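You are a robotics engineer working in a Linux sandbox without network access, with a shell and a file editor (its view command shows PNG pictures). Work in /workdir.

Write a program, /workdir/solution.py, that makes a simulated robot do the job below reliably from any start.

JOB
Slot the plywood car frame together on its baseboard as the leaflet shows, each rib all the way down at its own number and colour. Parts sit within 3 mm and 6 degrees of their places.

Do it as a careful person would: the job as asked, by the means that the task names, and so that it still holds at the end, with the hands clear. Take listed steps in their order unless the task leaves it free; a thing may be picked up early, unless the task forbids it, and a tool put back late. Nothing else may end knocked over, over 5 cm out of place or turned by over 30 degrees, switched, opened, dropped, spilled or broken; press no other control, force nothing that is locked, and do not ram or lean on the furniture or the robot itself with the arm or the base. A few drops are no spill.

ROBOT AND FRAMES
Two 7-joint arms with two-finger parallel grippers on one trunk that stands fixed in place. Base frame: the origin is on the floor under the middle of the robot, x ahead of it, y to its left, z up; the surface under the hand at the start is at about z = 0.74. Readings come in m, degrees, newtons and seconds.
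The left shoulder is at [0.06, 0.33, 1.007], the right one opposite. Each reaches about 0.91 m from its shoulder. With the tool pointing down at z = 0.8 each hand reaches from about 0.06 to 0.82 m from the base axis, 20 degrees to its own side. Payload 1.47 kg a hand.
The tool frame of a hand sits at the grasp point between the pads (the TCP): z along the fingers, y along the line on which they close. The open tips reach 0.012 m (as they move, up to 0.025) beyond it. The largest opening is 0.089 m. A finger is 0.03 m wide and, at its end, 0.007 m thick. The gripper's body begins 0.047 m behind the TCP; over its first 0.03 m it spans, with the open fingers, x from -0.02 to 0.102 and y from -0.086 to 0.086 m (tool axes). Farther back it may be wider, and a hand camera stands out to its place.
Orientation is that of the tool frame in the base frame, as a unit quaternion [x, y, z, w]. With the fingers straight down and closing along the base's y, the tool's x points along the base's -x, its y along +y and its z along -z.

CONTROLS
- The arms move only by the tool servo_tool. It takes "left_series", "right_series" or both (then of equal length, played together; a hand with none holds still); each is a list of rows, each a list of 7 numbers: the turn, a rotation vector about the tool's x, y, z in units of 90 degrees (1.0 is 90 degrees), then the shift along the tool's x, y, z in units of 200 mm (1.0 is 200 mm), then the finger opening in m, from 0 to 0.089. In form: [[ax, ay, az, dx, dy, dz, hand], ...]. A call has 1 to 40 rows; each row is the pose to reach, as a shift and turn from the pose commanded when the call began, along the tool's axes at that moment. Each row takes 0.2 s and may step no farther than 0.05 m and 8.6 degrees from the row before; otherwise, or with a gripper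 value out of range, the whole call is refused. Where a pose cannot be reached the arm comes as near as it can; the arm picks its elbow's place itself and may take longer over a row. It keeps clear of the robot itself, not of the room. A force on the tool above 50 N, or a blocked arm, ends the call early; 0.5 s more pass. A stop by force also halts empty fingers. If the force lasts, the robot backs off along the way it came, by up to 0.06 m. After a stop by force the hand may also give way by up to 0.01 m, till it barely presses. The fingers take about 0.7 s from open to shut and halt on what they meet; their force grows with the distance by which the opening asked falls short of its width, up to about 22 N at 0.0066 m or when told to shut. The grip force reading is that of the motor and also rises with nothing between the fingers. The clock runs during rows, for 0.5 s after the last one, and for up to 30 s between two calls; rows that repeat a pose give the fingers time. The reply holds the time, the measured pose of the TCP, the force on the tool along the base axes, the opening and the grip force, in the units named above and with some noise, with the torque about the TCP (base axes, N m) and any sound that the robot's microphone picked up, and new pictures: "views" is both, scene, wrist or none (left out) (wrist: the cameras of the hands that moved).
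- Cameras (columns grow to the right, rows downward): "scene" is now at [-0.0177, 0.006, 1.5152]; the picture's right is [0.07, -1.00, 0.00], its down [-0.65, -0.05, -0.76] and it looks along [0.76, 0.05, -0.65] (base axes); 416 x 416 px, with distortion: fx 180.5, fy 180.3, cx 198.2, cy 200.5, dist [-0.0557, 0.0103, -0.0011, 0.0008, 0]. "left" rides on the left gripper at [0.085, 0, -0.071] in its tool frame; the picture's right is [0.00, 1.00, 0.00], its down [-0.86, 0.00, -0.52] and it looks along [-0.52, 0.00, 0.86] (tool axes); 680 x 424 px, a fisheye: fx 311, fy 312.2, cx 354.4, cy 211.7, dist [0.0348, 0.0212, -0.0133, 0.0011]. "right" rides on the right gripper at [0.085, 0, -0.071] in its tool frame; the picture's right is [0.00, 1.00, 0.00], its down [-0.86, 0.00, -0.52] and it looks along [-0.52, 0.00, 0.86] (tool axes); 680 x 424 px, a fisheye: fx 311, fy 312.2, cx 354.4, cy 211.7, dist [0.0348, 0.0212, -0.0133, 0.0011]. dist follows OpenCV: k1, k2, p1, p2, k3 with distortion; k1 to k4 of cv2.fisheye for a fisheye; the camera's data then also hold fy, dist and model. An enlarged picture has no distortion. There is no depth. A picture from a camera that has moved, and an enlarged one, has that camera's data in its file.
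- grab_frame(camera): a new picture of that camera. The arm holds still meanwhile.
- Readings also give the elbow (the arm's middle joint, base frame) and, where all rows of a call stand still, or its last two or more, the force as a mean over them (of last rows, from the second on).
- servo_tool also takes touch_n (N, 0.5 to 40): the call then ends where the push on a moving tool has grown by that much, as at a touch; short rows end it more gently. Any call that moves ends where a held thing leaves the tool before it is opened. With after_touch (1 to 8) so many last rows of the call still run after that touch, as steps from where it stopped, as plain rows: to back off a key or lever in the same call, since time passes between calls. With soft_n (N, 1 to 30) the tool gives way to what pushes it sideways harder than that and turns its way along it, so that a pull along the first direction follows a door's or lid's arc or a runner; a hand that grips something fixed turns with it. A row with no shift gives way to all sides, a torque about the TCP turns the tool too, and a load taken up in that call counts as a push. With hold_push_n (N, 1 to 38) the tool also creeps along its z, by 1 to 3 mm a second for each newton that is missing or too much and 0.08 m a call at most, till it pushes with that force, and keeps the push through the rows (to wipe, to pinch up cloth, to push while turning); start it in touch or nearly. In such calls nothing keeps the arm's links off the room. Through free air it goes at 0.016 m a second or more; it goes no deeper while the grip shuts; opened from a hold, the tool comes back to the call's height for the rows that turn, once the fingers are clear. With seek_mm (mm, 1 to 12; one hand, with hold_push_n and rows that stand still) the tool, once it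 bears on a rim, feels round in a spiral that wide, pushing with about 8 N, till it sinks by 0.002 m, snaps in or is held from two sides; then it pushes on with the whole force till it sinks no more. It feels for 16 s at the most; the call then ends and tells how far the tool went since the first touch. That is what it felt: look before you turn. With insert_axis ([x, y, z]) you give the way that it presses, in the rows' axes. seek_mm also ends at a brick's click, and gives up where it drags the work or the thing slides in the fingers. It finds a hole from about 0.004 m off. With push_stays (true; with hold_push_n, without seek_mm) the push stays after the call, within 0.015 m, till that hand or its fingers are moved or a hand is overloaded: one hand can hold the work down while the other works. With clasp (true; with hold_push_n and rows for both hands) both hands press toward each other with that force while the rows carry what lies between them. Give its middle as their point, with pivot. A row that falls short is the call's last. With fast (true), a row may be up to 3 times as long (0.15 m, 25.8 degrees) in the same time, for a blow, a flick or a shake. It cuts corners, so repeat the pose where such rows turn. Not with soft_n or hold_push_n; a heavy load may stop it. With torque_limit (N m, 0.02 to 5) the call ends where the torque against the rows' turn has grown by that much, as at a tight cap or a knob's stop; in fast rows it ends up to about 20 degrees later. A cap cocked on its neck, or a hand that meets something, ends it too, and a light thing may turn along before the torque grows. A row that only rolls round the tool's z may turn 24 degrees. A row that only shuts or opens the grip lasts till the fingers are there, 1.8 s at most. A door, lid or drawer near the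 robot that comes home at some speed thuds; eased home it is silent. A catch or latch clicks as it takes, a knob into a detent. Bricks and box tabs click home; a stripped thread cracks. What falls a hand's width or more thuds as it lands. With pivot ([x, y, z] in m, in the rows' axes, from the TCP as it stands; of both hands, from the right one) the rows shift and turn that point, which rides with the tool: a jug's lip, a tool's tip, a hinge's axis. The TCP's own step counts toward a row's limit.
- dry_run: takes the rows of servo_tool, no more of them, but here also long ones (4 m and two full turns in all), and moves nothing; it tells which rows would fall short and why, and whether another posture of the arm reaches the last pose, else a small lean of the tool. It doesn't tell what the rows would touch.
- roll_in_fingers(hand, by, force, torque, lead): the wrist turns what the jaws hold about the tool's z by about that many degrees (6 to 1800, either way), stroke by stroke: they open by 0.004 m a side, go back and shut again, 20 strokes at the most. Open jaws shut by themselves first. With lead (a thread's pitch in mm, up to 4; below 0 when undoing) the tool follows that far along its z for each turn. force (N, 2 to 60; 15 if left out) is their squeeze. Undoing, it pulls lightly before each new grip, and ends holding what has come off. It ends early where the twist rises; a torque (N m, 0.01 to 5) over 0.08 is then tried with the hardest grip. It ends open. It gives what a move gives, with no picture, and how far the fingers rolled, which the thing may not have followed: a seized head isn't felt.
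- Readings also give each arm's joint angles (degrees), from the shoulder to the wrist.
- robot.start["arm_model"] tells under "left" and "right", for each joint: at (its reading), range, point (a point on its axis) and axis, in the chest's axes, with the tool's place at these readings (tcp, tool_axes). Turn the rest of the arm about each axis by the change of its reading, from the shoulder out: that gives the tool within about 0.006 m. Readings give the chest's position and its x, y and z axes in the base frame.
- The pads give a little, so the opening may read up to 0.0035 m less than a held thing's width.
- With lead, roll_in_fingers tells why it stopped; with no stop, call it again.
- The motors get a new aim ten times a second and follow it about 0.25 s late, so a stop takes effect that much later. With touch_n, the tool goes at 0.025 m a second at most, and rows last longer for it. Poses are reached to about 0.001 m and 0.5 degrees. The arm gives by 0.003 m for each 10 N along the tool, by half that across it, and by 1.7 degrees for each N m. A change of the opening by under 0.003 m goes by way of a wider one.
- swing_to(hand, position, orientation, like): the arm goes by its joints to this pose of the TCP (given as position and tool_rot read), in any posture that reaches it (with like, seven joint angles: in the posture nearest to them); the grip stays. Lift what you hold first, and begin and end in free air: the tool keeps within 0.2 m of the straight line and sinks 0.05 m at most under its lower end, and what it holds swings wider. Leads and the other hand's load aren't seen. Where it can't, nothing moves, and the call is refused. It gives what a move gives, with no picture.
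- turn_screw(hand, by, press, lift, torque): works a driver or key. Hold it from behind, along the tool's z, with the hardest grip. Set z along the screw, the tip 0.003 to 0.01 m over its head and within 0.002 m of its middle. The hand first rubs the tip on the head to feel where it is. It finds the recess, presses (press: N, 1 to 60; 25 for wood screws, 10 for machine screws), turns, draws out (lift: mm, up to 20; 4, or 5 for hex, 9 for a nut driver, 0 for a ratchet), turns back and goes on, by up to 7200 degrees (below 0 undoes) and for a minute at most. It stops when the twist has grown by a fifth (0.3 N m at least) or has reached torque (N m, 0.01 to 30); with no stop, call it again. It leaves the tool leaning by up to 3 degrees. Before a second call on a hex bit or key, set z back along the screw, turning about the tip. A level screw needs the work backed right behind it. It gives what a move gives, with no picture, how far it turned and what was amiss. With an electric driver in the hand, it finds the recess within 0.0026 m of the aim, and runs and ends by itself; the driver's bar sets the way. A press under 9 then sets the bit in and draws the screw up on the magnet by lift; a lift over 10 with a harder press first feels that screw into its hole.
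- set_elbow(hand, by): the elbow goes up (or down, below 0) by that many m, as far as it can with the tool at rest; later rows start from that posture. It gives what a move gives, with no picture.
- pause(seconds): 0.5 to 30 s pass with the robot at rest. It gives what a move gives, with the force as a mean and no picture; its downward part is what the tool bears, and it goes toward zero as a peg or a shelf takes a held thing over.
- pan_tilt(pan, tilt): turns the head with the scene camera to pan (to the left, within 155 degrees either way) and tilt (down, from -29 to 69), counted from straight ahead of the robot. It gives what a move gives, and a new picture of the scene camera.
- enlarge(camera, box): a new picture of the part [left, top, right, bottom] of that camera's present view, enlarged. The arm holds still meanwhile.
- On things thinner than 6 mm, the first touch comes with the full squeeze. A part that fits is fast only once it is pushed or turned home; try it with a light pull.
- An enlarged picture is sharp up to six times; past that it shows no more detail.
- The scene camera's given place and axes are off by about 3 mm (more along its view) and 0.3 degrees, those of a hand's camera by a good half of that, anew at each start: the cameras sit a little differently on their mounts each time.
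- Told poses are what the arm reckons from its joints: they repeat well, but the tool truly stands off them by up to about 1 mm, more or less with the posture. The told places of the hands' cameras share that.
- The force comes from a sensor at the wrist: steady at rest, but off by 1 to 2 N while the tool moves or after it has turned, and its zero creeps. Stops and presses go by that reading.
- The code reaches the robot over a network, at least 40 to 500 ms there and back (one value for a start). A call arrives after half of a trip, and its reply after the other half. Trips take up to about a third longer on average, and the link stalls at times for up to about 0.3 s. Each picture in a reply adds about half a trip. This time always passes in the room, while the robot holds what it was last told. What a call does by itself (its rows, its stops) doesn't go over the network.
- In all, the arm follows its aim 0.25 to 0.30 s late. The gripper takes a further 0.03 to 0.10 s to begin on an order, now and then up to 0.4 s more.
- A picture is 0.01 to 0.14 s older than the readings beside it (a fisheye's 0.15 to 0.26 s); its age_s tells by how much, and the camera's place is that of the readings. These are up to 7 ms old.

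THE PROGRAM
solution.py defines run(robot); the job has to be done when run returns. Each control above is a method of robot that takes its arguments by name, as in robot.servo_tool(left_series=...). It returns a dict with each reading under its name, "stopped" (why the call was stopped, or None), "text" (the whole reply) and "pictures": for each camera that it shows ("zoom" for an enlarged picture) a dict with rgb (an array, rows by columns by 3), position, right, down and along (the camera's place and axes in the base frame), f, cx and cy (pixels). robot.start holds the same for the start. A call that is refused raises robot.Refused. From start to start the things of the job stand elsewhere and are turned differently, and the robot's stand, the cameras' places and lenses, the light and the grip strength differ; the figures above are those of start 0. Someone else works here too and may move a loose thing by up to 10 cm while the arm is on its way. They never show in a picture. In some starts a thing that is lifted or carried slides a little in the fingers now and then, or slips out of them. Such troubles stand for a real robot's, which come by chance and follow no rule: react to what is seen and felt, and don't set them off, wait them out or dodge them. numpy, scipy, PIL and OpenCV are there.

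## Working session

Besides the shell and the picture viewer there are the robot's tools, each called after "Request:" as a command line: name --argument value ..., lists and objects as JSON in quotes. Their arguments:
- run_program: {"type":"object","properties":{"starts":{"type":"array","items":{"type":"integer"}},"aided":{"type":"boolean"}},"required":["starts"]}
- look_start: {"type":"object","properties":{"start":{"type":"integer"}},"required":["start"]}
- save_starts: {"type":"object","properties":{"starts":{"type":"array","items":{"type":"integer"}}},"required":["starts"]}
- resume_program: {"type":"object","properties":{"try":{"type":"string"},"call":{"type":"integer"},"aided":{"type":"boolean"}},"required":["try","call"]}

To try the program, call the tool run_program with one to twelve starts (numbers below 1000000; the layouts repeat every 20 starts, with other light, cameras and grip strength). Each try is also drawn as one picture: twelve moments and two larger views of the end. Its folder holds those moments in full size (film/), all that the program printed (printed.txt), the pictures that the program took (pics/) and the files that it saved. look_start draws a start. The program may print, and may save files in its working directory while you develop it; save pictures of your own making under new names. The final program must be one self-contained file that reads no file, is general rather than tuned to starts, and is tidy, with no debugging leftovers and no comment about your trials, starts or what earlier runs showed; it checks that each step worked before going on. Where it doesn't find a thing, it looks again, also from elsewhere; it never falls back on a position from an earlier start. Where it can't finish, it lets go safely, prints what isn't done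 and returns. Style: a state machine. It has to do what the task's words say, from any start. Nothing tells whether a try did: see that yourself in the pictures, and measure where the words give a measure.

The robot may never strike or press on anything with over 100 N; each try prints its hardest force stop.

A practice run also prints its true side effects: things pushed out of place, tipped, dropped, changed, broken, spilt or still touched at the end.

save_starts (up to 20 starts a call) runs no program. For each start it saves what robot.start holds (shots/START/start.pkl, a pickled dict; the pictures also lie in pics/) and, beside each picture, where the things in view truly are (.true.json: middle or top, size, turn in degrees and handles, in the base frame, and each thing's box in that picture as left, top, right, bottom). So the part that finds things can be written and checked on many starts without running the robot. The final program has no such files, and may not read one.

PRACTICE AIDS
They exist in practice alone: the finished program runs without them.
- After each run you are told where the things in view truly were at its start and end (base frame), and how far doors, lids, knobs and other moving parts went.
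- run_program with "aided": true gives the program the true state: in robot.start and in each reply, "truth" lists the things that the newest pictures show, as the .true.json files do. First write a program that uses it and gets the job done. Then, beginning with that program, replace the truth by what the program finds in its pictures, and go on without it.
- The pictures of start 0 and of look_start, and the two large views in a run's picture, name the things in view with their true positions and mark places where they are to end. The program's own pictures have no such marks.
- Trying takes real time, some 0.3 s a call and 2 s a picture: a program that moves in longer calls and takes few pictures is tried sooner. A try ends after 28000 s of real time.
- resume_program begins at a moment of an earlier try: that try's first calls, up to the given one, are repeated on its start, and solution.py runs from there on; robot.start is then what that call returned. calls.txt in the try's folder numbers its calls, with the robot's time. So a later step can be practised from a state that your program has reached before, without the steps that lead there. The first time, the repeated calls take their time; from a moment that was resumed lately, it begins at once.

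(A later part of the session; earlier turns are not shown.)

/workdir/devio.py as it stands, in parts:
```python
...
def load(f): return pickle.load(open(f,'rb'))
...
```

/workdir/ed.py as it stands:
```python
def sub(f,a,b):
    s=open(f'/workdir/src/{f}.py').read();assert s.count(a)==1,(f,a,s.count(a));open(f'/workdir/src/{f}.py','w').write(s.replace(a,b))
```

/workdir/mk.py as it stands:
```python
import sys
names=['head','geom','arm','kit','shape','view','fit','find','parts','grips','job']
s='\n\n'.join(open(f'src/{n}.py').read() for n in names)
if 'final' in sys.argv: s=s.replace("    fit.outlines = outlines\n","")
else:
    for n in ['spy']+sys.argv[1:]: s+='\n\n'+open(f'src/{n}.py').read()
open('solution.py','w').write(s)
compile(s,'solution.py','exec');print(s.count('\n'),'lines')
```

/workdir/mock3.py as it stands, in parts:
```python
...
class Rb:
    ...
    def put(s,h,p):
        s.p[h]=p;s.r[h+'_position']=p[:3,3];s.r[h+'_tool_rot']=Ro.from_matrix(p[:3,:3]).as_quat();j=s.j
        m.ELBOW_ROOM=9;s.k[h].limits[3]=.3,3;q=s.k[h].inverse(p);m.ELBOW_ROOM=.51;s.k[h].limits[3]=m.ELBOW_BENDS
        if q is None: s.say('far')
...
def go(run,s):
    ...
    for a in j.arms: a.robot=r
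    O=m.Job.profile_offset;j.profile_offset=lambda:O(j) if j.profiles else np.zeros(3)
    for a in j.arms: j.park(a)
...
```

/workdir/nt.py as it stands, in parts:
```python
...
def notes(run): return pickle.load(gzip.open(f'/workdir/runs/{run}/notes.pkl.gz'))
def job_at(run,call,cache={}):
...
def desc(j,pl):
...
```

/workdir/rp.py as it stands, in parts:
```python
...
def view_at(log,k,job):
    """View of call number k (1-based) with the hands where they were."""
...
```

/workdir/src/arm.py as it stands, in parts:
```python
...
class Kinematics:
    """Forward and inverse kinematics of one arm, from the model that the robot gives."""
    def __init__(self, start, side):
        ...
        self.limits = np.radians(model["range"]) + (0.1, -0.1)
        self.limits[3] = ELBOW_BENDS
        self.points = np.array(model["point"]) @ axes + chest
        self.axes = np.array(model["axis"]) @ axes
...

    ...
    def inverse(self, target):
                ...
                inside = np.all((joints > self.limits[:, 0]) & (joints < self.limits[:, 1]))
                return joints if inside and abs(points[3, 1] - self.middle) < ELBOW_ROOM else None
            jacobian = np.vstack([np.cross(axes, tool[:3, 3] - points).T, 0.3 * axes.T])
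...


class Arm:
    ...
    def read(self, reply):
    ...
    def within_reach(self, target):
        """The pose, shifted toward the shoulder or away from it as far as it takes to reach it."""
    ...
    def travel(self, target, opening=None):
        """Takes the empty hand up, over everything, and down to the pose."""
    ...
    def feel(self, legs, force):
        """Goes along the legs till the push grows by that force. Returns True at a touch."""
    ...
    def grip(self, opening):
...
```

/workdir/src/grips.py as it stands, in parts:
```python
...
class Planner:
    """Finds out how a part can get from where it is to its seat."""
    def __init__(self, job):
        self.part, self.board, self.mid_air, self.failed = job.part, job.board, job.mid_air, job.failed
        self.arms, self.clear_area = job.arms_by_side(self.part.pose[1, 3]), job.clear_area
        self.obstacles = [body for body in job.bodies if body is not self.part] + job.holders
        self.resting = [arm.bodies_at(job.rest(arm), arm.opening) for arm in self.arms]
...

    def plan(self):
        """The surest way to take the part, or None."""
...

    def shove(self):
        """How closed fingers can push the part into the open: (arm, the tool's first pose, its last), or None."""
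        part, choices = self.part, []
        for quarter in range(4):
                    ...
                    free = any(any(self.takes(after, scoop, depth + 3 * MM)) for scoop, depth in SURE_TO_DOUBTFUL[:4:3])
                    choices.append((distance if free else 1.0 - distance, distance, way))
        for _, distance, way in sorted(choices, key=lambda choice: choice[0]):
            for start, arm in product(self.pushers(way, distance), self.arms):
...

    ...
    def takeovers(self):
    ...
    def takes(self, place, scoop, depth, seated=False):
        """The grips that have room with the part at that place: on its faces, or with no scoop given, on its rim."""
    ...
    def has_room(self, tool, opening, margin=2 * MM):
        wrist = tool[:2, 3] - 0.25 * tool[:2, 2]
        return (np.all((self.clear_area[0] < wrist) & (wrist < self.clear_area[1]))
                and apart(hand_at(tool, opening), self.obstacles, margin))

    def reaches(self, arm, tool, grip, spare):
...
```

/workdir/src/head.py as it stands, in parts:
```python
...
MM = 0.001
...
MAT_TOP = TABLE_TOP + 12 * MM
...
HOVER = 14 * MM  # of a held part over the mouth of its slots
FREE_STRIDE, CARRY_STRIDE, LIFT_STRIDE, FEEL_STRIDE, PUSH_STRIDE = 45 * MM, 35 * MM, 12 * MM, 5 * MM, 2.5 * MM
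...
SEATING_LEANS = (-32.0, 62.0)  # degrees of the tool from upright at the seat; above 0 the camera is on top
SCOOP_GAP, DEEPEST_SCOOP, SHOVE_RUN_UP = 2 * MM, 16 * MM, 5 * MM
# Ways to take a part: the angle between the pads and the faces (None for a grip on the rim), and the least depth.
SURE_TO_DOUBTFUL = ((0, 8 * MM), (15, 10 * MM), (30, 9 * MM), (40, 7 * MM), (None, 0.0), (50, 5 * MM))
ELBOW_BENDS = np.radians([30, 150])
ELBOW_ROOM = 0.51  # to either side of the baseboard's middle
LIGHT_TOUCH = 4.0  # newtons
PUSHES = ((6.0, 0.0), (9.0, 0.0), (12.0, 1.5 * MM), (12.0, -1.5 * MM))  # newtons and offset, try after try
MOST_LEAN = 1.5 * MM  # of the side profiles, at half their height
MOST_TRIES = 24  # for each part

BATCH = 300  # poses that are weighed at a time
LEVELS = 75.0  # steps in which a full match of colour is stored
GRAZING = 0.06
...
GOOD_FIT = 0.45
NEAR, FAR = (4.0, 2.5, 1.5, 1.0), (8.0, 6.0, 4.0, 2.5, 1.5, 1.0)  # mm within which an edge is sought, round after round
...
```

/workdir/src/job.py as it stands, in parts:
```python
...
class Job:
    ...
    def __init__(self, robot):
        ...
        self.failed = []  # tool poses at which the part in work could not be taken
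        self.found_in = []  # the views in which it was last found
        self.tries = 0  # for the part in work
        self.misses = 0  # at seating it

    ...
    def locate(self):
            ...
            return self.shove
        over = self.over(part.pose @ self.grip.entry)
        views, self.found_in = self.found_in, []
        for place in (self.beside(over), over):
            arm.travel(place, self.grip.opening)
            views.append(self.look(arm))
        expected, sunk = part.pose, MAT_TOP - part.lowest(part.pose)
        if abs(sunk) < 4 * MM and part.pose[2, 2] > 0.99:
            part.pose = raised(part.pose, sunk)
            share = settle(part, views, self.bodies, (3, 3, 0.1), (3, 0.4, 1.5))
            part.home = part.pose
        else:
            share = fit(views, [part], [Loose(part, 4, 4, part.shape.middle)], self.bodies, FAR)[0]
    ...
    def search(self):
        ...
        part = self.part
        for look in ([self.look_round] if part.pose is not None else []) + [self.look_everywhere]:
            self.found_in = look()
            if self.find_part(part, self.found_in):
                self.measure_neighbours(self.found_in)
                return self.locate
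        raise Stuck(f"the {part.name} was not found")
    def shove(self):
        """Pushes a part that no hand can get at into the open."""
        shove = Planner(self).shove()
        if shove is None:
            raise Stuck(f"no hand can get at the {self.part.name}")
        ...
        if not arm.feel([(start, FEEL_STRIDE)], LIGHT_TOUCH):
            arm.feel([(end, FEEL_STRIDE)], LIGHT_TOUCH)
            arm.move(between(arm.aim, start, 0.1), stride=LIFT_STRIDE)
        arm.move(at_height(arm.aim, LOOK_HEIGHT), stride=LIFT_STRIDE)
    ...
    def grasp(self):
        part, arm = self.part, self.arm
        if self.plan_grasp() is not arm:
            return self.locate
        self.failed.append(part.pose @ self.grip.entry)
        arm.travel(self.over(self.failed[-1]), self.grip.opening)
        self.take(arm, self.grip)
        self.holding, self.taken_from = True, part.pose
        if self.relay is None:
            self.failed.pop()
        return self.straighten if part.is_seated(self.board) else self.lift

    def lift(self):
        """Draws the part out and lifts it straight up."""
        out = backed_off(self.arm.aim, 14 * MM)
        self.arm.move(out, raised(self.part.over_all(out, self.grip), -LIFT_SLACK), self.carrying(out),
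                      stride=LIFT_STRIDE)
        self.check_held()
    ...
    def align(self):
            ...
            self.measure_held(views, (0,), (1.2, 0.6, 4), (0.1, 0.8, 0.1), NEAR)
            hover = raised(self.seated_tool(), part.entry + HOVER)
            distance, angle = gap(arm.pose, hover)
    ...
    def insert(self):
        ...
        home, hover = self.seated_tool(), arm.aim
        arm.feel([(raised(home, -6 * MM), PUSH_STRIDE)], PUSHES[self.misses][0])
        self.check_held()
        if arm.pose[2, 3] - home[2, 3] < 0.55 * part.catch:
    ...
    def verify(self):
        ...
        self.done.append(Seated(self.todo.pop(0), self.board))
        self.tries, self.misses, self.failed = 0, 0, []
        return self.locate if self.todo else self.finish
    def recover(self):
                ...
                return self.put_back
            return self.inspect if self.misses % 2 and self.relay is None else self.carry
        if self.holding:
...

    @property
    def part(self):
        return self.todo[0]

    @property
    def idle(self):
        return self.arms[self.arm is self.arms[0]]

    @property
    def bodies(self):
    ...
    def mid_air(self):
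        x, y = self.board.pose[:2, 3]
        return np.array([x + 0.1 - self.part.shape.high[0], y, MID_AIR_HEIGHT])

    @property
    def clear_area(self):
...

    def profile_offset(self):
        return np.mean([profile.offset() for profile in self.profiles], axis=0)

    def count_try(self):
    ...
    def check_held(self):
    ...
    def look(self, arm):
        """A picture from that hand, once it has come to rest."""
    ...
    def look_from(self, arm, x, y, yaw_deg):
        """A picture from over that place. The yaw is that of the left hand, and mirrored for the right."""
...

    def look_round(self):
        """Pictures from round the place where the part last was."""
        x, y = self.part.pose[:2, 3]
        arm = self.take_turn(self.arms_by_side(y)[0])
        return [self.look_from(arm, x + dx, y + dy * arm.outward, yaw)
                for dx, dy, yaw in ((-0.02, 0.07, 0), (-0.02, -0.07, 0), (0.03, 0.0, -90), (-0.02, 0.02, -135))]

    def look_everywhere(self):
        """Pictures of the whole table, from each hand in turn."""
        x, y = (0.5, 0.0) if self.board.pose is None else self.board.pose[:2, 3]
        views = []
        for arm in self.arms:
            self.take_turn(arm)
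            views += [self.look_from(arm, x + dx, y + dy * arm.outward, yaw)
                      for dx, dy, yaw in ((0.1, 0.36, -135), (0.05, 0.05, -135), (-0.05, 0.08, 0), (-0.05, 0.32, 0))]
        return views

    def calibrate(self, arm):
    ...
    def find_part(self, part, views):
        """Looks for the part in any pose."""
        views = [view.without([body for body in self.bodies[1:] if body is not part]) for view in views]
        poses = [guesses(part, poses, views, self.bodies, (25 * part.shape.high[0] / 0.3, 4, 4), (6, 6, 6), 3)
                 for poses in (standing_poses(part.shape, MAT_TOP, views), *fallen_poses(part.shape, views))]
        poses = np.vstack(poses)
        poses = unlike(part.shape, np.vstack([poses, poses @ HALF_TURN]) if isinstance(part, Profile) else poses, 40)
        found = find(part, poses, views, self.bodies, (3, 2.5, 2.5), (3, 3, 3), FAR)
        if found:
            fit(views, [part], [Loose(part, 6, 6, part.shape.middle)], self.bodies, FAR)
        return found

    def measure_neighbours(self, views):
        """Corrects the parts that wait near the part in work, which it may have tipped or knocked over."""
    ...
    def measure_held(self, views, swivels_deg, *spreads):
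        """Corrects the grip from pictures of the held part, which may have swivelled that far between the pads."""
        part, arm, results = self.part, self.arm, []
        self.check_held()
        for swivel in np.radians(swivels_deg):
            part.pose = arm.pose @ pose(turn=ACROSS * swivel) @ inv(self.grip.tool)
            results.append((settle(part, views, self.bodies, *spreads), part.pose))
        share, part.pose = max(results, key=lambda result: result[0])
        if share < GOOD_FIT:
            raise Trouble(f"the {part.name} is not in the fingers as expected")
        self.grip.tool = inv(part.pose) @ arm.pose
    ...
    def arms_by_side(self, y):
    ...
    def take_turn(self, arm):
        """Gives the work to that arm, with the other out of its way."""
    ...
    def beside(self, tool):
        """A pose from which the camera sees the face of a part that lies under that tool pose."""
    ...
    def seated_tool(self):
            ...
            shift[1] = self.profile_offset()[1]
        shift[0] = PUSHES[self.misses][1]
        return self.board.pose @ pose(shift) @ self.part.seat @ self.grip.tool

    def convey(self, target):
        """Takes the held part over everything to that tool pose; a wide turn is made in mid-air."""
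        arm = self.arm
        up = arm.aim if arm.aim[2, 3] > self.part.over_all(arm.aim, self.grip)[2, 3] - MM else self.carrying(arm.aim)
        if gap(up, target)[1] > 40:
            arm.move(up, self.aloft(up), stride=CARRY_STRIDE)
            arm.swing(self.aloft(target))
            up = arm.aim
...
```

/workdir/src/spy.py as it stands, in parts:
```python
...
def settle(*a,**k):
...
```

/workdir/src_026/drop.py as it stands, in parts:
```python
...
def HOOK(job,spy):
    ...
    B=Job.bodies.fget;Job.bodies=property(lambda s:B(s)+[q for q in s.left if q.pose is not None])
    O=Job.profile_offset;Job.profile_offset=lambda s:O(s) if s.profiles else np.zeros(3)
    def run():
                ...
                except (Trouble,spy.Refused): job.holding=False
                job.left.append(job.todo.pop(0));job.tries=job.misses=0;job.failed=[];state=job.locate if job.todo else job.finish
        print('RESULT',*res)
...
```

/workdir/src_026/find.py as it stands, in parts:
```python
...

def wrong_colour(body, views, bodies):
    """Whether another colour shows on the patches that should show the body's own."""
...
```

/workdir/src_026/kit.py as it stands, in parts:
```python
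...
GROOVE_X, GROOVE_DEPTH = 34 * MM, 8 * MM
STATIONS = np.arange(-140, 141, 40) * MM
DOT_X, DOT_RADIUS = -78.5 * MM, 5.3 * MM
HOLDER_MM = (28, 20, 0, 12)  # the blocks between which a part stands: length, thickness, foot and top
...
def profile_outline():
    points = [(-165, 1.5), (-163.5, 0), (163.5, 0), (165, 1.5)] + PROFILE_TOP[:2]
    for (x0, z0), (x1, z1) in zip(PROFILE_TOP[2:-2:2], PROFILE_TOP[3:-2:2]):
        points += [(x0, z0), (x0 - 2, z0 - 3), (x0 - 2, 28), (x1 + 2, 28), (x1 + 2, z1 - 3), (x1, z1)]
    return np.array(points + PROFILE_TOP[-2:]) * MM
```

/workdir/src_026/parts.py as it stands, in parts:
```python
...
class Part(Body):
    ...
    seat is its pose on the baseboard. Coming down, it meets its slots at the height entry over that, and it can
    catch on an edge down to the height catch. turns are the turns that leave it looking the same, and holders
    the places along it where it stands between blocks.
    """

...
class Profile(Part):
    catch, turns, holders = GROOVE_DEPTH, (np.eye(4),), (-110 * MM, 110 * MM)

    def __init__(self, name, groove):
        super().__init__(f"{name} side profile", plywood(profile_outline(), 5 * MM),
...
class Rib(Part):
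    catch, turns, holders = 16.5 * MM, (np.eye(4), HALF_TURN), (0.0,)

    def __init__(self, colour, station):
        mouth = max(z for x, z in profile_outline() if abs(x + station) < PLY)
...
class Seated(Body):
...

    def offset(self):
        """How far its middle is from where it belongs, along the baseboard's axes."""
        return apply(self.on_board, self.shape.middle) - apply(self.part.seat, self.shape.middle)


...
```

```bash
cd /workdir && cat > e3.py <<'EOF'
from ed import sub
sub('head','''ELBOW_BENDS = np.radians([30, 150])
ELBOW_ROOM = 0.51  # to either side of the baseboard's middle
LIGHT_TOUCH = 4.0  # newtons
PUSHES = ((6.0, 0.0), (9.0, 0.0), (12.0, 1.5 * MM), (12.0, -1.5 * MM))  # newtons and offset, try after try
''','''ELBOW_BENDS, LEAST_WRIST_BEND = np.radians([30, 150]), math.radians(12)
ELBOW_ROOM = 0.51  # for elbow and wrist, to either side of the baseboard's middle
WRIST_ROOM = 0.19  # beyond the baseboard's middle, near the table
LIGHT_TOUCH, FIRM_TOUCH = 4.0, 8.0  # newtons
PUSHES = ((6.0, 0.0), (9.0, 0.0), (12.0, 1.5 * MM), (12.0, -1.5 * MM))  # newtons and offset, try after try
''')
sub('head','''SCOOP_GAP, DEEPEST_SCOOP, SHOVE_RUN_UP = 2 * MM, 16 * MM, 5 * MM''','''SCOOP_GAP, DEEPEST_SCOOP, SHOVE_RUN_UP = 2 * MM, 16 * MM, 5 * MM''')
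sub('arm','''        self.limits[3] = ELBOW_BENDS
''','''        self.limits[3], self.limits[5, 0] = ELBOW_BENDS, LEAST_WRIST_BEND
''')
sub('arm','''abs(points[3, 1] - self.middle) < ELBOW_ROOM''','''np.all(np.abs(points[3:, 1] - self.middle) < ELBOW_ROOM)''')
sub('job','''    @property
    def clear_area(self):
        """The corners of the area in which the wrist may be."""
        return self.board.pose[:2, 3] - (0.4, 0.58), self.board.pose[:2, 3] + (0.19, 0.58)

''','')
sub('grips','''        self.arms, self.clear_area = job.arms_by_side(self.part.pose[1, 3]), job.clear_area
''','''        self.arms = job.arms_by_side(self.part.pose[1, 3])
''')
sub('grips','''        wrist = tool[:2, 3] - 0.25 * tool[:2, 2]
        return (np.all((self.clear_area[0] < wrist) & (wrist < self.clear_area[1]))
                and apart(hand_at(tool, opening), self.obstacles, margin))
''','''        wrist = tool[:3, 3] - 0.25 * tool[:3, 2]
        return wrist[0] < self.board.pose[0, 3] + WRIST_ROOM and apart(hand_at(tool, opening), self.obstacles, margin)
''')
sub('job','''        over = self.over(part.pose @ self.grip.entry)
        views, self.found_in = self.found_in, []
        for place in (self.beside(over), over):
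            arm.travel(place, self.grip.opening)
            views.append(self.look(arm))
        expected, sunk = part.pose, MAT_TOP - part.lowest(part.pose)
        if abs(sunk) < 4 * MM and part.pose[2, 2] > 0.99:
            part.pose = raised(part.pose, sunk)
            share = settle(part, views, self.bodies, (3, 3, 0.1), (3, 0.4, 1.5))
            part.home = part.pose
''','''        self.failed.append(part.pose @ self.grip.entry)
        over = self.over(self.failed[-1])
        views, self.found_in = self.found_in, []
        for place in (self.beside(over), over):
            arm.travel(place, self.grip.opening)
            views.append(self.look(arm))
        self.failed.pop()
        expected, sunk = part.pose, MAT_TOP - part.lowest(part.pose)
        if abs(sunk) < 5 * MM and part.pose[2, 2] > 0.99:
            poses = level(*expected[:2, 3], MAT_TOP, yaw_of(expected)), raised(expected, sunk)
            share = settle_best(part, poses, views[-2:], self.bodies, (3, 3, 0.1), (3, 0.4, 1.5))
            part.home = part.pose if share > GOOD_FIT else part.home
''')
sub('find','''def wrong_colour(''','''def settle_best(body, poses, views, bodies, *spreads):
    """Settles the body from each of the poses and keeps the best. Returns how well that fits the views."""
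    results = []
    for place in poses:
        body.pose = place
        results.append((settle(body, views, bodies, *spreads), body.pose))
    share, body.pose = max(results, key=lambda result: result[0])
    return share


def wrong_colour(''')
sub('job','''        part, arm, results = self.part, self.arm, []
        self.check_held()
        for swivel in np.radians(swivels_deg):
            part.pose = arm.pose @ pose(turn=ACROSS * swivel) @ inv(self.grip.tool)
            results.append((settle(part, views, self.bodies, *spreads), part.pose))
        share, part.pose = max(results, key=lambda result: result[0])
        if share < GOOD_FIT:
''','''        part, arm = self.part, self.arm
        self.check_held()
        poses = [arm.pose @ pose(turn=ACROSS * swivel) @ inv(self.grip.tool) for swivel in np.radians(swivels_deg)]
        if settle_best(part, poses, views, self.bodies, *spreads) < GOOD_FIT:
''')
# entering the slots
sub('job','''hover = raised(self.seated_tool(), part.entry + HOVER)''','''hover = self.entering_tool(part.entry + HOVER)''')
sub('job','''        arm.feel([(raised(home, -6 * MM), PUSH_STRIDE)], PUSHES[self.misses][0])
''','''        stops = self.entering_tool(0.75 * part.catch), home, raised(home, -6 * MM)
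        arm.feel([(stop, PUSH_STRIDE) for stop in stops], PUSHES[self.misses][0])
''')
sub('job','''        shift[0] = PUSHES[self.misses][1]
        return self.board.pose @ pose(shift) @ self.part.seat @ self.grip.tool
''','''        return self.board.pose @ pose(shift) @ self.part.seat @ self.grip.tool

    def entering_tool(self, height):
        """The tool's pose with the held part that high over its place. A rib follows profiles that lean."""
        shift = PUSHES[self.misses][1]
        if isinstance(self.part, Rib):
            shift += self.profile_offset(SLOT_FLOOR)[0]
        return moved(self.seated_tool(), self.board.pose[:3, 0] * shift + UP * height)
''')
sub('job','''    def profile_offset(self):
        return np.mean([profile.offset() for profile in self.profiles], axis=0)
''','''    def profile_offset(self, height=HALF_PROFILE):
        return np.mean([profile.offset(UP * height) for profile in self.profiles], axis=0)
''')
sub('parts','''    def offset(self):
        """How far its middle is from where it belongs, along the baseboard's axes."""
        return apply(self.on_board, self.shape.middle) - apply(self.part.seat, self.shape.middle)
''','''    def offset(self, point):
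        """How far that point of it is from where it belongs, along the baseboard's axes."""
        return apply(self.on_board, point) - apply(self.part.seat, point)
''')
sub('kit','''STATIONS = np.arange(-140, 141, 40) * MM
''','''STATIONS, PITCH = np.arange(-140, 141, 40) * MM, 40 * MM
SLOT_FLOOR, HALF_PROFILE = 28 * MM, 50 * MM  # heights on a side profile
''')
sub('kit','''        points += [(x0, z0), (x0 - 2, z0 - 3), (x0 - 2, 28), (x1 + 2, 28), (x1 + 2, z1 - 3), (x1, z1)]
''','''        points += [(x0, z0), (x0 - 2, z0 - 3), (x0 - 2, floor), (x1 + 2, floor), (x1 + 2, z1 - 3), (x1, z1)]
''')
sub('kit','''    points = [(-165, 1.5), (-163.5, 0), (163.5, 0), (165, 1.5)] + PROFILE_TOP[:2]
''','''    points, floor = [(-165, 1.5), (-163.5, 0), (163.5, 0), (165, 1.5)] + PROFILE_TOP[:2], SLOT_FLOOR / MM
''')
sub('job','''return self.inspect if self.misses % 2 and self.relay is None else self.carry''','''return self.inspect if self.relay is None else self.carry''')
# shoving
sub('job','''        shove = Planner(self).shove()
''','''        shove = Planner(self).shove(self.shoved)
''')
sub('job','''            arm.feel([(end, FEEL_STRIDE)], LIGHT_TOUCH)
''','''            arm.feel([(end, FEEL_STRIDE)], FIRM_TOUCH)
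            self.shoved = unit(end[:3, 3] - start[:3, 3])
''')
sub('job','''        self.found_in = []  # the views in which it was last found
''','''        self.found_in = []  # the views in which it was last found
        self.shoved = np.zeros(3)  # the way that it was last pushed
''')
sub('job','''self.tries, self.misses, self.failed = 0, 0, []''','''self.tries, self.misses, self.failed, self.shoved = 0, 0, [], np.zeros(3)''')
sub('grips','''    def shove(self):
        """How closed fingers can push the part into the open: (arm, the tool's first pose, its last), or None."""
''','''    def shove(self, before):
        """How closed fingers can push the part into the open: (arm, the tool's first pose, its last), or None.

        Pushing it back against the way before comes last.
        """
''')
sub('grips','''                    choices.append((distance if free else 1.0 - distance, distance, way))
''','''                    rank = way @ before < -0.5, not free, abs(distance - 52 * MM) if free else -distance
                    choices.append((rank, distance, way))
''')
# searching
sub('job','''        for look in ([self.look_round] if part.pose is not None else []) + [self.look_everywhere]:
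            self.found_in = look()
            if self.find_part(part, self.found_in):
''','''        for views in self.ever_wider_looks():
            if self.find_part(part, views):
                self.found_in = views
''')
sub('job','''                self.measure_neighbours(self.found_in)
''','''                self.measure_neighbours(views)
''')
sub('job','''    def look_round(self):
        """Pictures from round the place where the part last was."""
        x, y = self.part.pose[:2, 3]
        arm = self.take_turn(self.arms_by_side(y)[0])
        return [self.look_from(arm, x + dx, y + dy * arm.outward, yaw)
                for dx, dy, yaw in ((-0.02, 0.07, 0), (-0.02, -0.07, 0), (0.03, 0.0, -90), (-0.02, 0.02, -135))]

    def look_everywhere(self):
        """Pictures of the whole table, from each hand in turn."""
        x, y = (0.5, 0.0) if self.board.pose is None else self.board.pose[:2, 3]
        views = []
        for arm in self.arms:
            self.take_turn(arm)
            views += [self.look_from(arm, x + dx, y + dy * arm.outward, yaw)
                      for dx, dy, yaw in ((0.1, 0.36, -135), (0.05, 0.05, -135), (-0.05, 0.08, 0), (-0.05, 0.32, 0))]
        return views
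''','''    def look_round(self, arm, middle, outlooks):
        """Pictures from the outlooks round that point."""
        self.take_turn(arm)
        return [self.look_from(arm, middle[0] + dx, middle[1] + dy * arm.outward, yaw) for dx, dy, yaw in outlooks]

    def look_everywhere(self):
        """Pictures of the whole table, from each hand in turn."""
        return [view for arm in self.arms for view in self.look_round(arm, self.middle, TABLE_OUTLOOKS)]

    def ever_wider_looks(self):
        """Sets of pictures: from round the place where the part last was, from farther out, and of everything."""
        if self.part.pose is not None:
            place = self.part.pose[:2, 3]
            arm = self.arms_by_side(place[1])[0]
            near = self.look_round(arm, place, NEAR_OUTLOOKS)
            yield near
            yield near[:2] + self.look_round(arm, place, WIDE_OUTLOOKS)
        yield self.look_everywhere()
''')
sub('job','''        x, y = self.board.pose[:2, 3]
        views = [self.look_from(arm, x + dx, y + dy * arm.outward, yaw) for dx, dy, yaw in
                 ((0.08, 0.33, -135), (0.05, 0.06, -135), (0.0, 0.1, 0), (0.02, 0.24, 30))]
''','''        views = self.look_round(arm, self.middle, BOARD_OUTLOOKS)
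''')
sub('job','''        x, y = (0.5, 0.0) if self.board.pose is None else self.board.pose[:2, 3]
        return arm.within_reach(pointing_down((max''','''        x, y = self.middle
        return arm.within_reach(pointing_down((max''')
sub('job','''    @property
    def mid_air(self):
        x, y = self.board.pose[:2, 3]
''','''    @property
    def middle(self):
        """The baseboard's middle, or the middle of the arms' reach while that is not known."""
        return (0.5, 0.0) if self.board.pose is None else self.board.pose[:2, 3]

    @property
    def mid_air(self):
        x, y = self.middle
''')
sub('head','''
BATCH = 300''','''
# Where a hand takes pictures from, round a point: ahead, toward its own side, and the left hand's yaw in degrees.
BOARD_OUTLOOKS = ((0.08, 0.33, -135), (0.05, 0.06, -135), (0.0, 0.1, 0), (0.02, 0.24, 30))
TABLE_OUTLOOKS = ((0.1, 0.36, -135), (0.05, 0.05, -135), (-0.05, 0.08, 0), (-0.05, 0.32, 0), (0.0, 0.34, 75))
NEAR_OUTLOOKS = ((-0.02, 0.07, 0), (-0.02, -0.07, 0), (0.03, 0.0, -90), (-0.02, 0.02, -135))
WIDE_OUTLOOKS = ((0.08, -0.08, -135), (-0.03, -0.14, -45), (-0.03, 0.14, 20), (0.0, 0.07, 75))

BATCH = 300''')
sub('job','''        poses = [guesses(part, poses, views, self.bodies, (25 * part.shape.high[0] / 0.3, 4, 4), (6, 6, 6), 3)
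                 for poses in (standing_poses(part.shape, MAT_TOP, views), *fallen_poses(part.shape, views))]
        poses = np.vstack(poses)
        poses = unlike(part.shape, np.vstack([poses, poses @ HALF_TURN]) if isinstance(part, Profile) else poses, 40)
        found = find(part, poses, views, self.bodies, (3, 2.5, 2.5), (3, 3, 3), FAR)
        if found:
            fit(views, [part], [Loose(part, 6, 6, part.shape.middle)], self.bodies, FAR)
        return found
''','''        shape, spreads = part.shape, ((3, 2.5, 2.5), (3, 3, 3), FAR)
        poses = np.vstack([guesses(part, poses, views, self.bodies, (25 * shape.high[0] / 0.3, 4, 4), (6, 6, 6), 3)
                           for poses in (standing_poses(shape, MAT_TOP, views), *fallen_poses(shape, views))])
        poses = np.vstack([poses @ flip for flip in part.flips])
        poses = unlike(shape, poses[np.argsort(-likeness(shape, poses, views))], 48)
        if not find(part, poses, views, self.bodies, *spreads):
            return False
        if isinstance(part, Profile):  # its slots also fit when it is taken to be one slot farther on
            poses = [part.pose @ flip @ pose(ALONG * x) for flip in part.flips[:2] for x in (0.0, PITCH, -PITCH)]
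            find(part, poses, views, self.bodies, *spreads)
        fit(views, [part], [Loose(part, 6, 6, shape.middle)], self.bodies, FAR)
        return True
''')
sub('parts','''catch on an edge down to the height catch. turns are the turns that leave it looking the same, and holders
    the places along it where it stands between blocks.
''','''catch on an edge down to the height catch. turns are the turns that leave it the same, flips those that are hard
    to tell by its colours, and holders the places along it where it stands between blocks.
''')
sub('parts','''    catch, turns, holders = GROOVE_DEPTH, (np.eye(4),), (-110 * MM, 110 * MM)
''','''    catch, turns, holders = GROOVE_DEPTH, (np.eye(4),), (-110 * MM, 110 * MM)
    flips = (np.eye(4), HALF_TURN, *(pose(UP * 0.09, axis * math.pi) for axis in (ALONG, ACROSS)))
''')
sub('parts','''    catch, turns, holders = 16.5 * MM, (np.eye(4), HALF_TURN), (0.0,)
''','''    catch, turns, holders = 16.5 * MM, (np.eye(4), HALF_TURN), (0.0,)
    flips = (np.eye(4),)
''')
for f in('drop','res'):
    s=open(f'src/{f}.py').read().replace("Job.profile_offset=lambda s:O(s) if","Job.profile_offset=lambda s,*a:O(s,*a) if").replace("job.failed=[];","job.failed=[];job.shoved=np.zeros(3);");open(f'src/{f}.py','w').write(s)
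EOF
python e3.py && python mk.py && sed -i 's/j.profile_offset=lambda:O(j) if/j.profile_offset=lambda *a:O(j,*a) if/; s/s.k\[h\].limits\[3\]=.3,3;/s.k[h].limits[3]=.3,3;s.k[h].limits[5,0]=-1;/; s/s.k\[h\].limits\[3\]=m.ELBOW_BENDS/s.k[h].limits[3]=m.ELBOW_BENDS;s.k[h].limits[5,0]=m.LEAST_WRIST_BEND/' mock3.py && cat > t42.py <<'EOF'
from t38 import *
def setup(run,a,b):
    N=[n for n in notes(run) if n['n']<=a][-1];st,log=first(run,b);j=job_at(run,a)
    for x,c in zip(j.arms,N['cams']): x.camera.pose,x.camera.white=c;x.kinematics=m.Kinematics(st,x.side)
    return j,[view_at(log,k+1,j) for k in range(a,b) if log[k][2].get('pictures')]
if __name__=='__main__':
  for k,run in enumerate(sys.argv[1:]):
    N=notes(run)
    for n in N:
        if n['state']=='search' and 'side' in n['part']:
            j,V=setup(run,n['n0'],min(n['n'],n['n0']+17));t=time.time();ok=j.find_part(j.part,V);c=m.apply(j.part.pose,j.part.shape.middle)
            e=min(n['truth']['prof'],key=lambda e:np.linalg.norm(c-e['centre']))
            print(run[9:],n['n0'],ok,(c-e['centre'])*1e3,'tilt',e['tilt'],round(np.degrees(np.arccos(j.part.pose[2,2]))),'was',None if n['next']!='locate' else np.round(m.gap(n['todo'][n['part']],j.part.pose),3),'%.0fs'%(time.time()-t),flush=True)
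EOF
python t42.py 028_start{67,41,42,43} > /tmp/a.txt 2>&1 & python t42.py 028_start{46,49,68,73} > /tmp/b.txt 2>&1; wait; cat /tmp/a.txt /tmp/b.txt
```

```text
1971 lines
67 49 True [-0.79 -0.67 -0.28] tilt 41 41 was [0. 0.] 25s
67 108 True [-0.18  0.24 -0.5 ] tilt 105 104 was [  0.04 179.96] 25s
67 137 False [-25.98  38.69 -43.71] tilt 102 146 was None 24s
41 48 True [-0.54  0.03 -0.35] tilt 0 0 was [0. 0.] 25s
41 105 True [-0.19  1.04 -0.85] tilt 0 0 was [0. 0.] 25s
42 49 True [-0.47 -0.85 -0.64] tilt 0 0 was [0. 0.] 27s
43 77 True [ 0.14 -0.27 -0.58] tilt 0 0 was [0. 0.] 27s
46 48 True [ 0.58  0.14 -0.36] tilt 0 0 was [0. 0.] 25s
49 49 True [ 0.12 -2.9  -1.79] tilt 62 62 was [0. 0.] 25s
49 112 True [-0.28 -0.37 -1.3 ] tilt 0 0 was [0. 0.] 25s
68 48 True [-0.65 -0.14 -1.53] tilt 0 0 was [0. 0.] 25s
68 105 True [-0.02 -0.69 -0.79] tilt 0 0 was [0. 0.] 26s
73 49 True [ 0.34  0.66 -1.64] tilt 0 0 was [0. 0.] 27s
```

```bash
cd /workdir && cat >> t41.py <<'EOF'
    for g in G:
        dd=m.inv(T@m.pose(p.shape.middle))@g@m.pose(p.shape.middle);print('     ',dd[:3,3]*1e3,np.degrees(m.turn_of(dd)).round(0))
EOF
python t41.py | tail -21
```

```text
      [ 194.89   25.3  -317.08] [94. -1.  7.]
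40000 best 0.17 nearest 0.051 like 0.03 rank 5911 guesses [0.7  0.7  0.68] [0.11 0.1  0.12]
      [-24.33 -45.9  -32.65] [  -3.  102. -143.]
      [ 21.58 -40.83 -27.41] [65.  1.  1.]
      [  6.16 -49.78 -33.67] [71. -1. -1.]
40000 best 0.55 nearest 0.053 like 0.32 rank 25 guesses [0.71 0.7  0.66] [0.11 0.11 0.13]
      [  5.08 -44.52 -29.47] [67. -0.  1.]
      [-25.89 -46.62 -33.32] [  -3.  102. -143.]
      [-34.89 -53.32 -32.7 ] [  -1. -101.  147.]
60000 best 0.49 nearest 0.027 like 0.18 rank 1281 guesses [0.72 0.71 0.7 ] [0.12 0.1  0.14]
      [-11.32 -46.61 -37.46] [  -2.  110. -140.]
      [-10.97 -43.95 -33.73] [  -5.  103. -140.]
      [-45.97 -42.46 -37.14] [  -1. -111.  138.]
40000 best 0.47 nearest 0.036 like 0.13 rank 696 guesses [0.72 0.63 0.66] [0.04 0.12 0.06]
      [  1.91 -22.76  -7.03] [23. -0. -0.]
      [-51.42 -31.42 -14.35] [ -0. -67. 155.]
      [ 39.93 -22.84  -4.85] [26. -2.  1.]
60000 best 0.44 nearest 0.029 like -0.19 rank 54721 guesses [0.67 0.56 0.54] [0.05 0.09 0.1 ]
      [36.5  -7.64 -5.82] [39.  1.  6.]
      [ 43.79   7.2  -13.97] [  4. 163. -39.]
      [ 43.75   6.89 -13.69] [ 12. 167. -37.]
```

```bash
cd /workdir && cat > e4.py <<'EOF'
from ed import sub
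sub('find','''            yield pinned(shape.middle, lit, turns[:400])
''','''            yield pinned(shape.middle, lit, turns[:400])
    flat = Rotation.from_euler("ZX", list(product(range(0, 360, 5), (-96, -84, 84, 96))), degrees=True).as_rotvec()
    yield pinned(shape.middle, spots("lit wood", heights[1:5], views, 200), flat)
''')
EOF
python e4.py && python mk.py && python t41.py | tail -4; python t42.py 028_start67
```

```text
1973 lines
57600 best 0.52 nearest 0.019 like 0.09 rank 4726 guesses [0.77 0.75 0.75] [0.04 0.04 0.04]
      [35.52 -3.66  1.42] [ 7. -1.  3.]
      [32.3   5.01  5.24] [ 4. -3.  6.]
      [-33.82  -7.44   1.18] [   1.   21. -178.]
67 49 True [-0.79 -0.67 -0.28] tilt 41 41 was [0. 0.] 30s
67 108 True [-0.18  0.24 -0.5 ] tilt 105 104 was [  0.04 179.96] 31s
67 137 True [ 0.24 -0.76  0.13] tilt 102 101 was None 31s
```

```bash
cd /workdir && cat > t43.py <<'EOF'
from nt import *
import time
for a in sys.argv[1:]:
    run,c=a.split(':');j=job_at(run,int(c));p=j.part;t=time.time()
    print(a,p.name,(m.apply(p.pose,p.shape.middle)-j.board.pose[:3,3])*1e3,p.pose[:3,:3].round(2).tolist(),'low %.3f'%p.lowest(p.pose));P=m.Planner(j);print('  ',desc(j,P.plan()),'%.0fs'%(time.time()-t))
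    for sc,d in m.SURE_TO_DOUBTFUL: print('   takes',sc,sum(1 for _ in P.takes(p.pose,sc,d)),end='')
    sh=P.shove(np.zeros(3));print('\n   shove',sh and ((sh[2]-sh[1])[:3,3]*1e3,sh[0].side))
EOF
python t43.py 028_start43:299 028_start64:583 028_start64:542 028_start49:467 028_start42:258
```

```text
028_start43:299 yellow rib [-148.63 -130.83  -24.94] [[0.77, 0.21, 0.6], [-0.61, -0.0, 0.79], [0.17, -0.98, 0.13]] low 0.730
   NONE 12s
   takes 0 0   takes 15 0   takes 30 0   takes 40 0   takes None 24   takes 50 0
   shove None
028_start64:583 green rib [181.5  220.92 -11.16] [[-0.84, -0.02, -0.55], [0.54, 0.09, -0.83], [0.07, -1.0, -0.07]] low 0.752
   NONE 11s
   takes 0 0   takes 15 0   takes 30 0   takes 40 0   takes None 0   takes 50 0
   shove None
028_start64:542 green rib [ 84.61 253.05  20.51] [[1.0, 0.0, 0.0], [-0.0, 0.9, -0.43], [-0.0, 0.43, 0.9]] low 0.751
   l w6 d12 sc0 at[12, 101] z[-0.0, 0.4, -0.9] 0s
   takes 0 24   takes 15 34   takes 30 12   takes 40 12   takes None 0   takes 50 6
   shove (array([55.  , -0.08,  0.  ]), 'left')
028_start49:467 green rib [ 30.28 282.39   2.3 ] [[1.0, 0.0, -0.0], [-0.0, 0.45, -0.89], [0.0, 0.89, 0.45]] low 0.752
   NONE 13s
   takes 0 0   takes 15 0   takes 30 2   takes 40 10   takes None 0   takes 50 10
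   shove (array([-55.  ,   0.21,   0.  ]), 'left')
028_start42:258 orange rib [  83.4  -350.83    0.05] [[-0.99, -0.03, 0.13], [-0.11, -0.44, -0.89], [0.08, -0.9, 0.43]] low 0.752
   NONE 12s
   takes 0 0   takes 15 6   takes 30 0   takes 40 0   takes None 0   takes 50 0
   shove (array([54.67,  6.02,  0.  ]), 'right')
```

```bash
cd /workdir && cat > t44.py <<'EOF'
from nt import *
from collections import Counter
for a in sys.argv[1:]:
    run,c=a.split(':');j=job_at(run,int(c));p=j.part;P=m.Planner(j);C=Counter();print(a,j.board.pose[:2,3],{k.side:len(v) for k,v in P.takeovers.items()})
    for sc,d in m.SURE_TO_DOUBTFUL:
        for g in P.takes(p.pose,sc,d):
            T=p.pose@g.entry
            for giver,taker in (P.arms,P.arms[::-1]):
                tools=T,p.over_all(T,g),m.backed_off(T,.05)
                r=''.join('-' if giver.reaches(t) else 'K' for t in tools)
                if r=='---':
                    if not P.reaches(giver,T,g,0): r='other'
                    else:
                        ok=[(t,u) for t in P.takeovers[taker] for u in p.turns if m.apart(m.hand_at(g.tool,g.opening),m.hand_at(u@t.tool,m.OPEN_TO_TAKE_OVER),.006)]
                        r='hands' if not ok else 'meet%d'%len(ok)
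                C[sc,giver.side[0],r]+=1
                if giver is P.arms[0] and C[sc,giver.side[0],r]==1: print('    ',sc,r,T[:3,3].round(2),T[:3,2].round(2),T[:3,0].round(2),(g.tool[:3,3]*1e3).round())
    print(C)
EOF
python t44.py 028_start43:299 028_start49:467 028_start42:258
```

```text
028_start43:299 [0.55 0.  ] {'right': 15, 'left': 14}
     None K-K [ 0.41 -0.13  0.77] [ 0.21 -0.   -0.98] [-0.77  0.61 -0.17] [ 12. -18.  32.]
Counter({(None, 'r', 'K-K'): 24, (None, 'l', 'hands'): 24})
028_start49:467 [0.5  0.05] {'left': 15, 'right': 15}
     30 KKK [0.46 0.34 0.79] [ 0.75  0.16 -0.64] [ 0.5  -0.78  0.39] [-76.   0.  54.]
     40 K-K [0.46 0.34 0.79] [ 0.38  0.3  -0.87] [ 0.86 -0.45  0.22] [-72.   0.  59.]
     40 KKK [0.46 0.34 0.79] [ 0.38  0.3  -0.87] [-0.86  0.45 -0.22] [-72.   0.  59.]
     50 KKK [0.47 0.33 0.8 ] [ 0.56 -0.06 -0.83] [ 0.5  -0.78  0.39] [-74.   0.  70.]
     50 -KK [0.47 0.34 0.79] [ 0.62 -0.2  -0.76] [-0.26  0.86 -0.43] [-76.   0.  49.]
Counter({(40, 'l', 'KKK'): 9, (50, 'l', 'KKK'): 9, (40, 'r', 'other'): 6, (50, 'r', 'KK-'): 6, (50, 'r', 'KKK'): 4, (30, 'l', 'KKK'): 2, (30, 'r', 'other'): 2, (40, 'r', 'KK-'): 2, (40, 'r', 'KKK'): 2, (40, 'l', 'K-K'): 1, (50, 'l', '-KK'): 1})
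028_start42:258 [0.55 0.15] {'right': 15, 'left': 15}
     15 KKK [ 0.67 -0.22  0.79] [ 0.12  0.75 -0.65] [ 0.99 -0.13  0.03] [-36.   0.  69.]
Counter({(15, 'r', 'KKK'): 6, (15, 'l', 'KKK'): 6})
```

```bash
cd /workdir && cat > e5.py <<'EOF'
from ed import sub
sub('head','ELBOW_BENDS, LEAST_WRIST_BEND = np.radians([30, 150]), math.radians(12)','ELBOW_BENDS = np.radians([30, 150])')
sub('arm','self.limits[3], self.limits[5, 0] = ELBOW_BENDS, LEAST_WRIST_BEND','self.limits[3] = ELBOW_BENDS')
EOF
python e5.py; sed -i 's/s.k\[h\].limits\[5,0\]=-1;//; s/;s.k\[h\].limits\[5,0\]=m.LEAST_WRIST_BEND//' mock3.py; python mk.py; python t44.py 028_start43:299 028_start49:467; python - <<'EOF'
import pickle
s=pickle.load(open('/workdir/shots/0/start.pkl','rb'));print(s['arm_model']['right']['range'])
EOF
grep -n "hand_over" runs/028_start46/dev.txt | cut -c1-170
```

```text
1973 lines
028_start43:299 [0.55 0.  ] {'right': 15, 'left': 14}
     None K-K [ 0.41 -0.13  0.77] [ 0.21 -0.   -0.98] [-0.77  0.61 -0.17] [ 12. -18.  32.]
Counter({(None, 'r', 'K-K'): 24, (None, 'l', 'hands'): 24})
028_start49:467 [0.5  0.05] {'left': 15, 'right': 15}
     30 KKK [0.46 0.34 0.79] [ 0.75  0.16 -0.64] [ 0.5  -0.78  0.39] [-76.   0.  54.]
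     40 K-K [0.46 0.34 0.79] [ 0.38  0.3  -0.87] [ 0.86 -0.45  0.22] [-72.   0.  59.]
     40 KKK [0.46 0.34 0.79] [ 0.38  0.3  -0.87] [-0.86  0.45 -0.22] [-72.   0.  59.]
     40 -KK [0.46 0.34 0.79] [ 0.54  0.19 -0.82] [ 0.7  -0.63  0.32] [-74.   0.  55.]
     50 KKK [0.47 0.33 0.8 ] [ 0.56 -0.06 -0.83] [ 0.5  -0.78  0.39] [-74.   0.  70.]
     50 -KK [0.47 0.34 0.79] [ 0.56 -0.06 -0.83] [-0.5   0.78 -0.39] [-74.   0.  53.]
Counter({(40, 'l', 'KKK'): 8, (50, 'l', 'KKK'): 8, (40, 'r', 'other'): 6, (50, 'r', 'KK-'): 6, (50, 'r', 'KKK'): 4, (30, 'l', 'KKK'): 2, (30, 'r', 'other'): 2, (40, 'r', 'KK-'): 2, (40, 'r', 'KKK'): 2, (50, 'l', '-KK'): 2, (40, 'l', 'K-K'): 1, (40, 'l', '-KK'): 1})
[[-175.0, 175.0], [-116.0, 118.0], [-175.0, 175.0], [-3.0, 181.0], [-175.0, 175.0], [-95.0, 178.0], [-175.0, 175.0]]
128:514-517 1148s carry>hand_over purple r sh[] w=74.0
129:517-529 1169s hand_over>EXC purple r sh[0.26, 0.47, 0.14, 0.23, 0.14, 0.17] part[0.1 2.0 2.7 0.6 0.2] w=74.0
132:530-531 1171s carry>hand_over purple r sh[] w=74.0
133:531-543 1191s hand_over>EXC purple r sh[0.21, 0.72, 0.19, 0.23, 0.14, 0.14] part[0.2 0.4 1.9 0.3 -0.4] w=74.0
136:544-545 1194s carry>hand_over purple r sh[] w=74.0
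137:545-557 1214s hand_over>EXC purple r sh[0.25, 0.72, 0.19, 0.23, 0.12, 0.22] part[0.9 1.3 1.7 0.5 -0.3] w=74.0
140:558-559 1217s carry>hand_over purple r sh[] w=74.0
141:559-571 1237s hand_over>EXC purple r sh[0.24, 0.73, 0.16, 0.14, 0.17, 0.18] part[0.5 0.8 1.5 -0.0 0.1] w=74.0
150:601-605 1346s carry>hand_over purple r sh[] w=73.6
151:605-618 1371s hand_over>carry purple l sh[0.68, 0.64, 0.18, 0.17, 0.16, 0.14] part[-0.5 -0.5 -0.9 -0.4 -0.0] w=6.0
```

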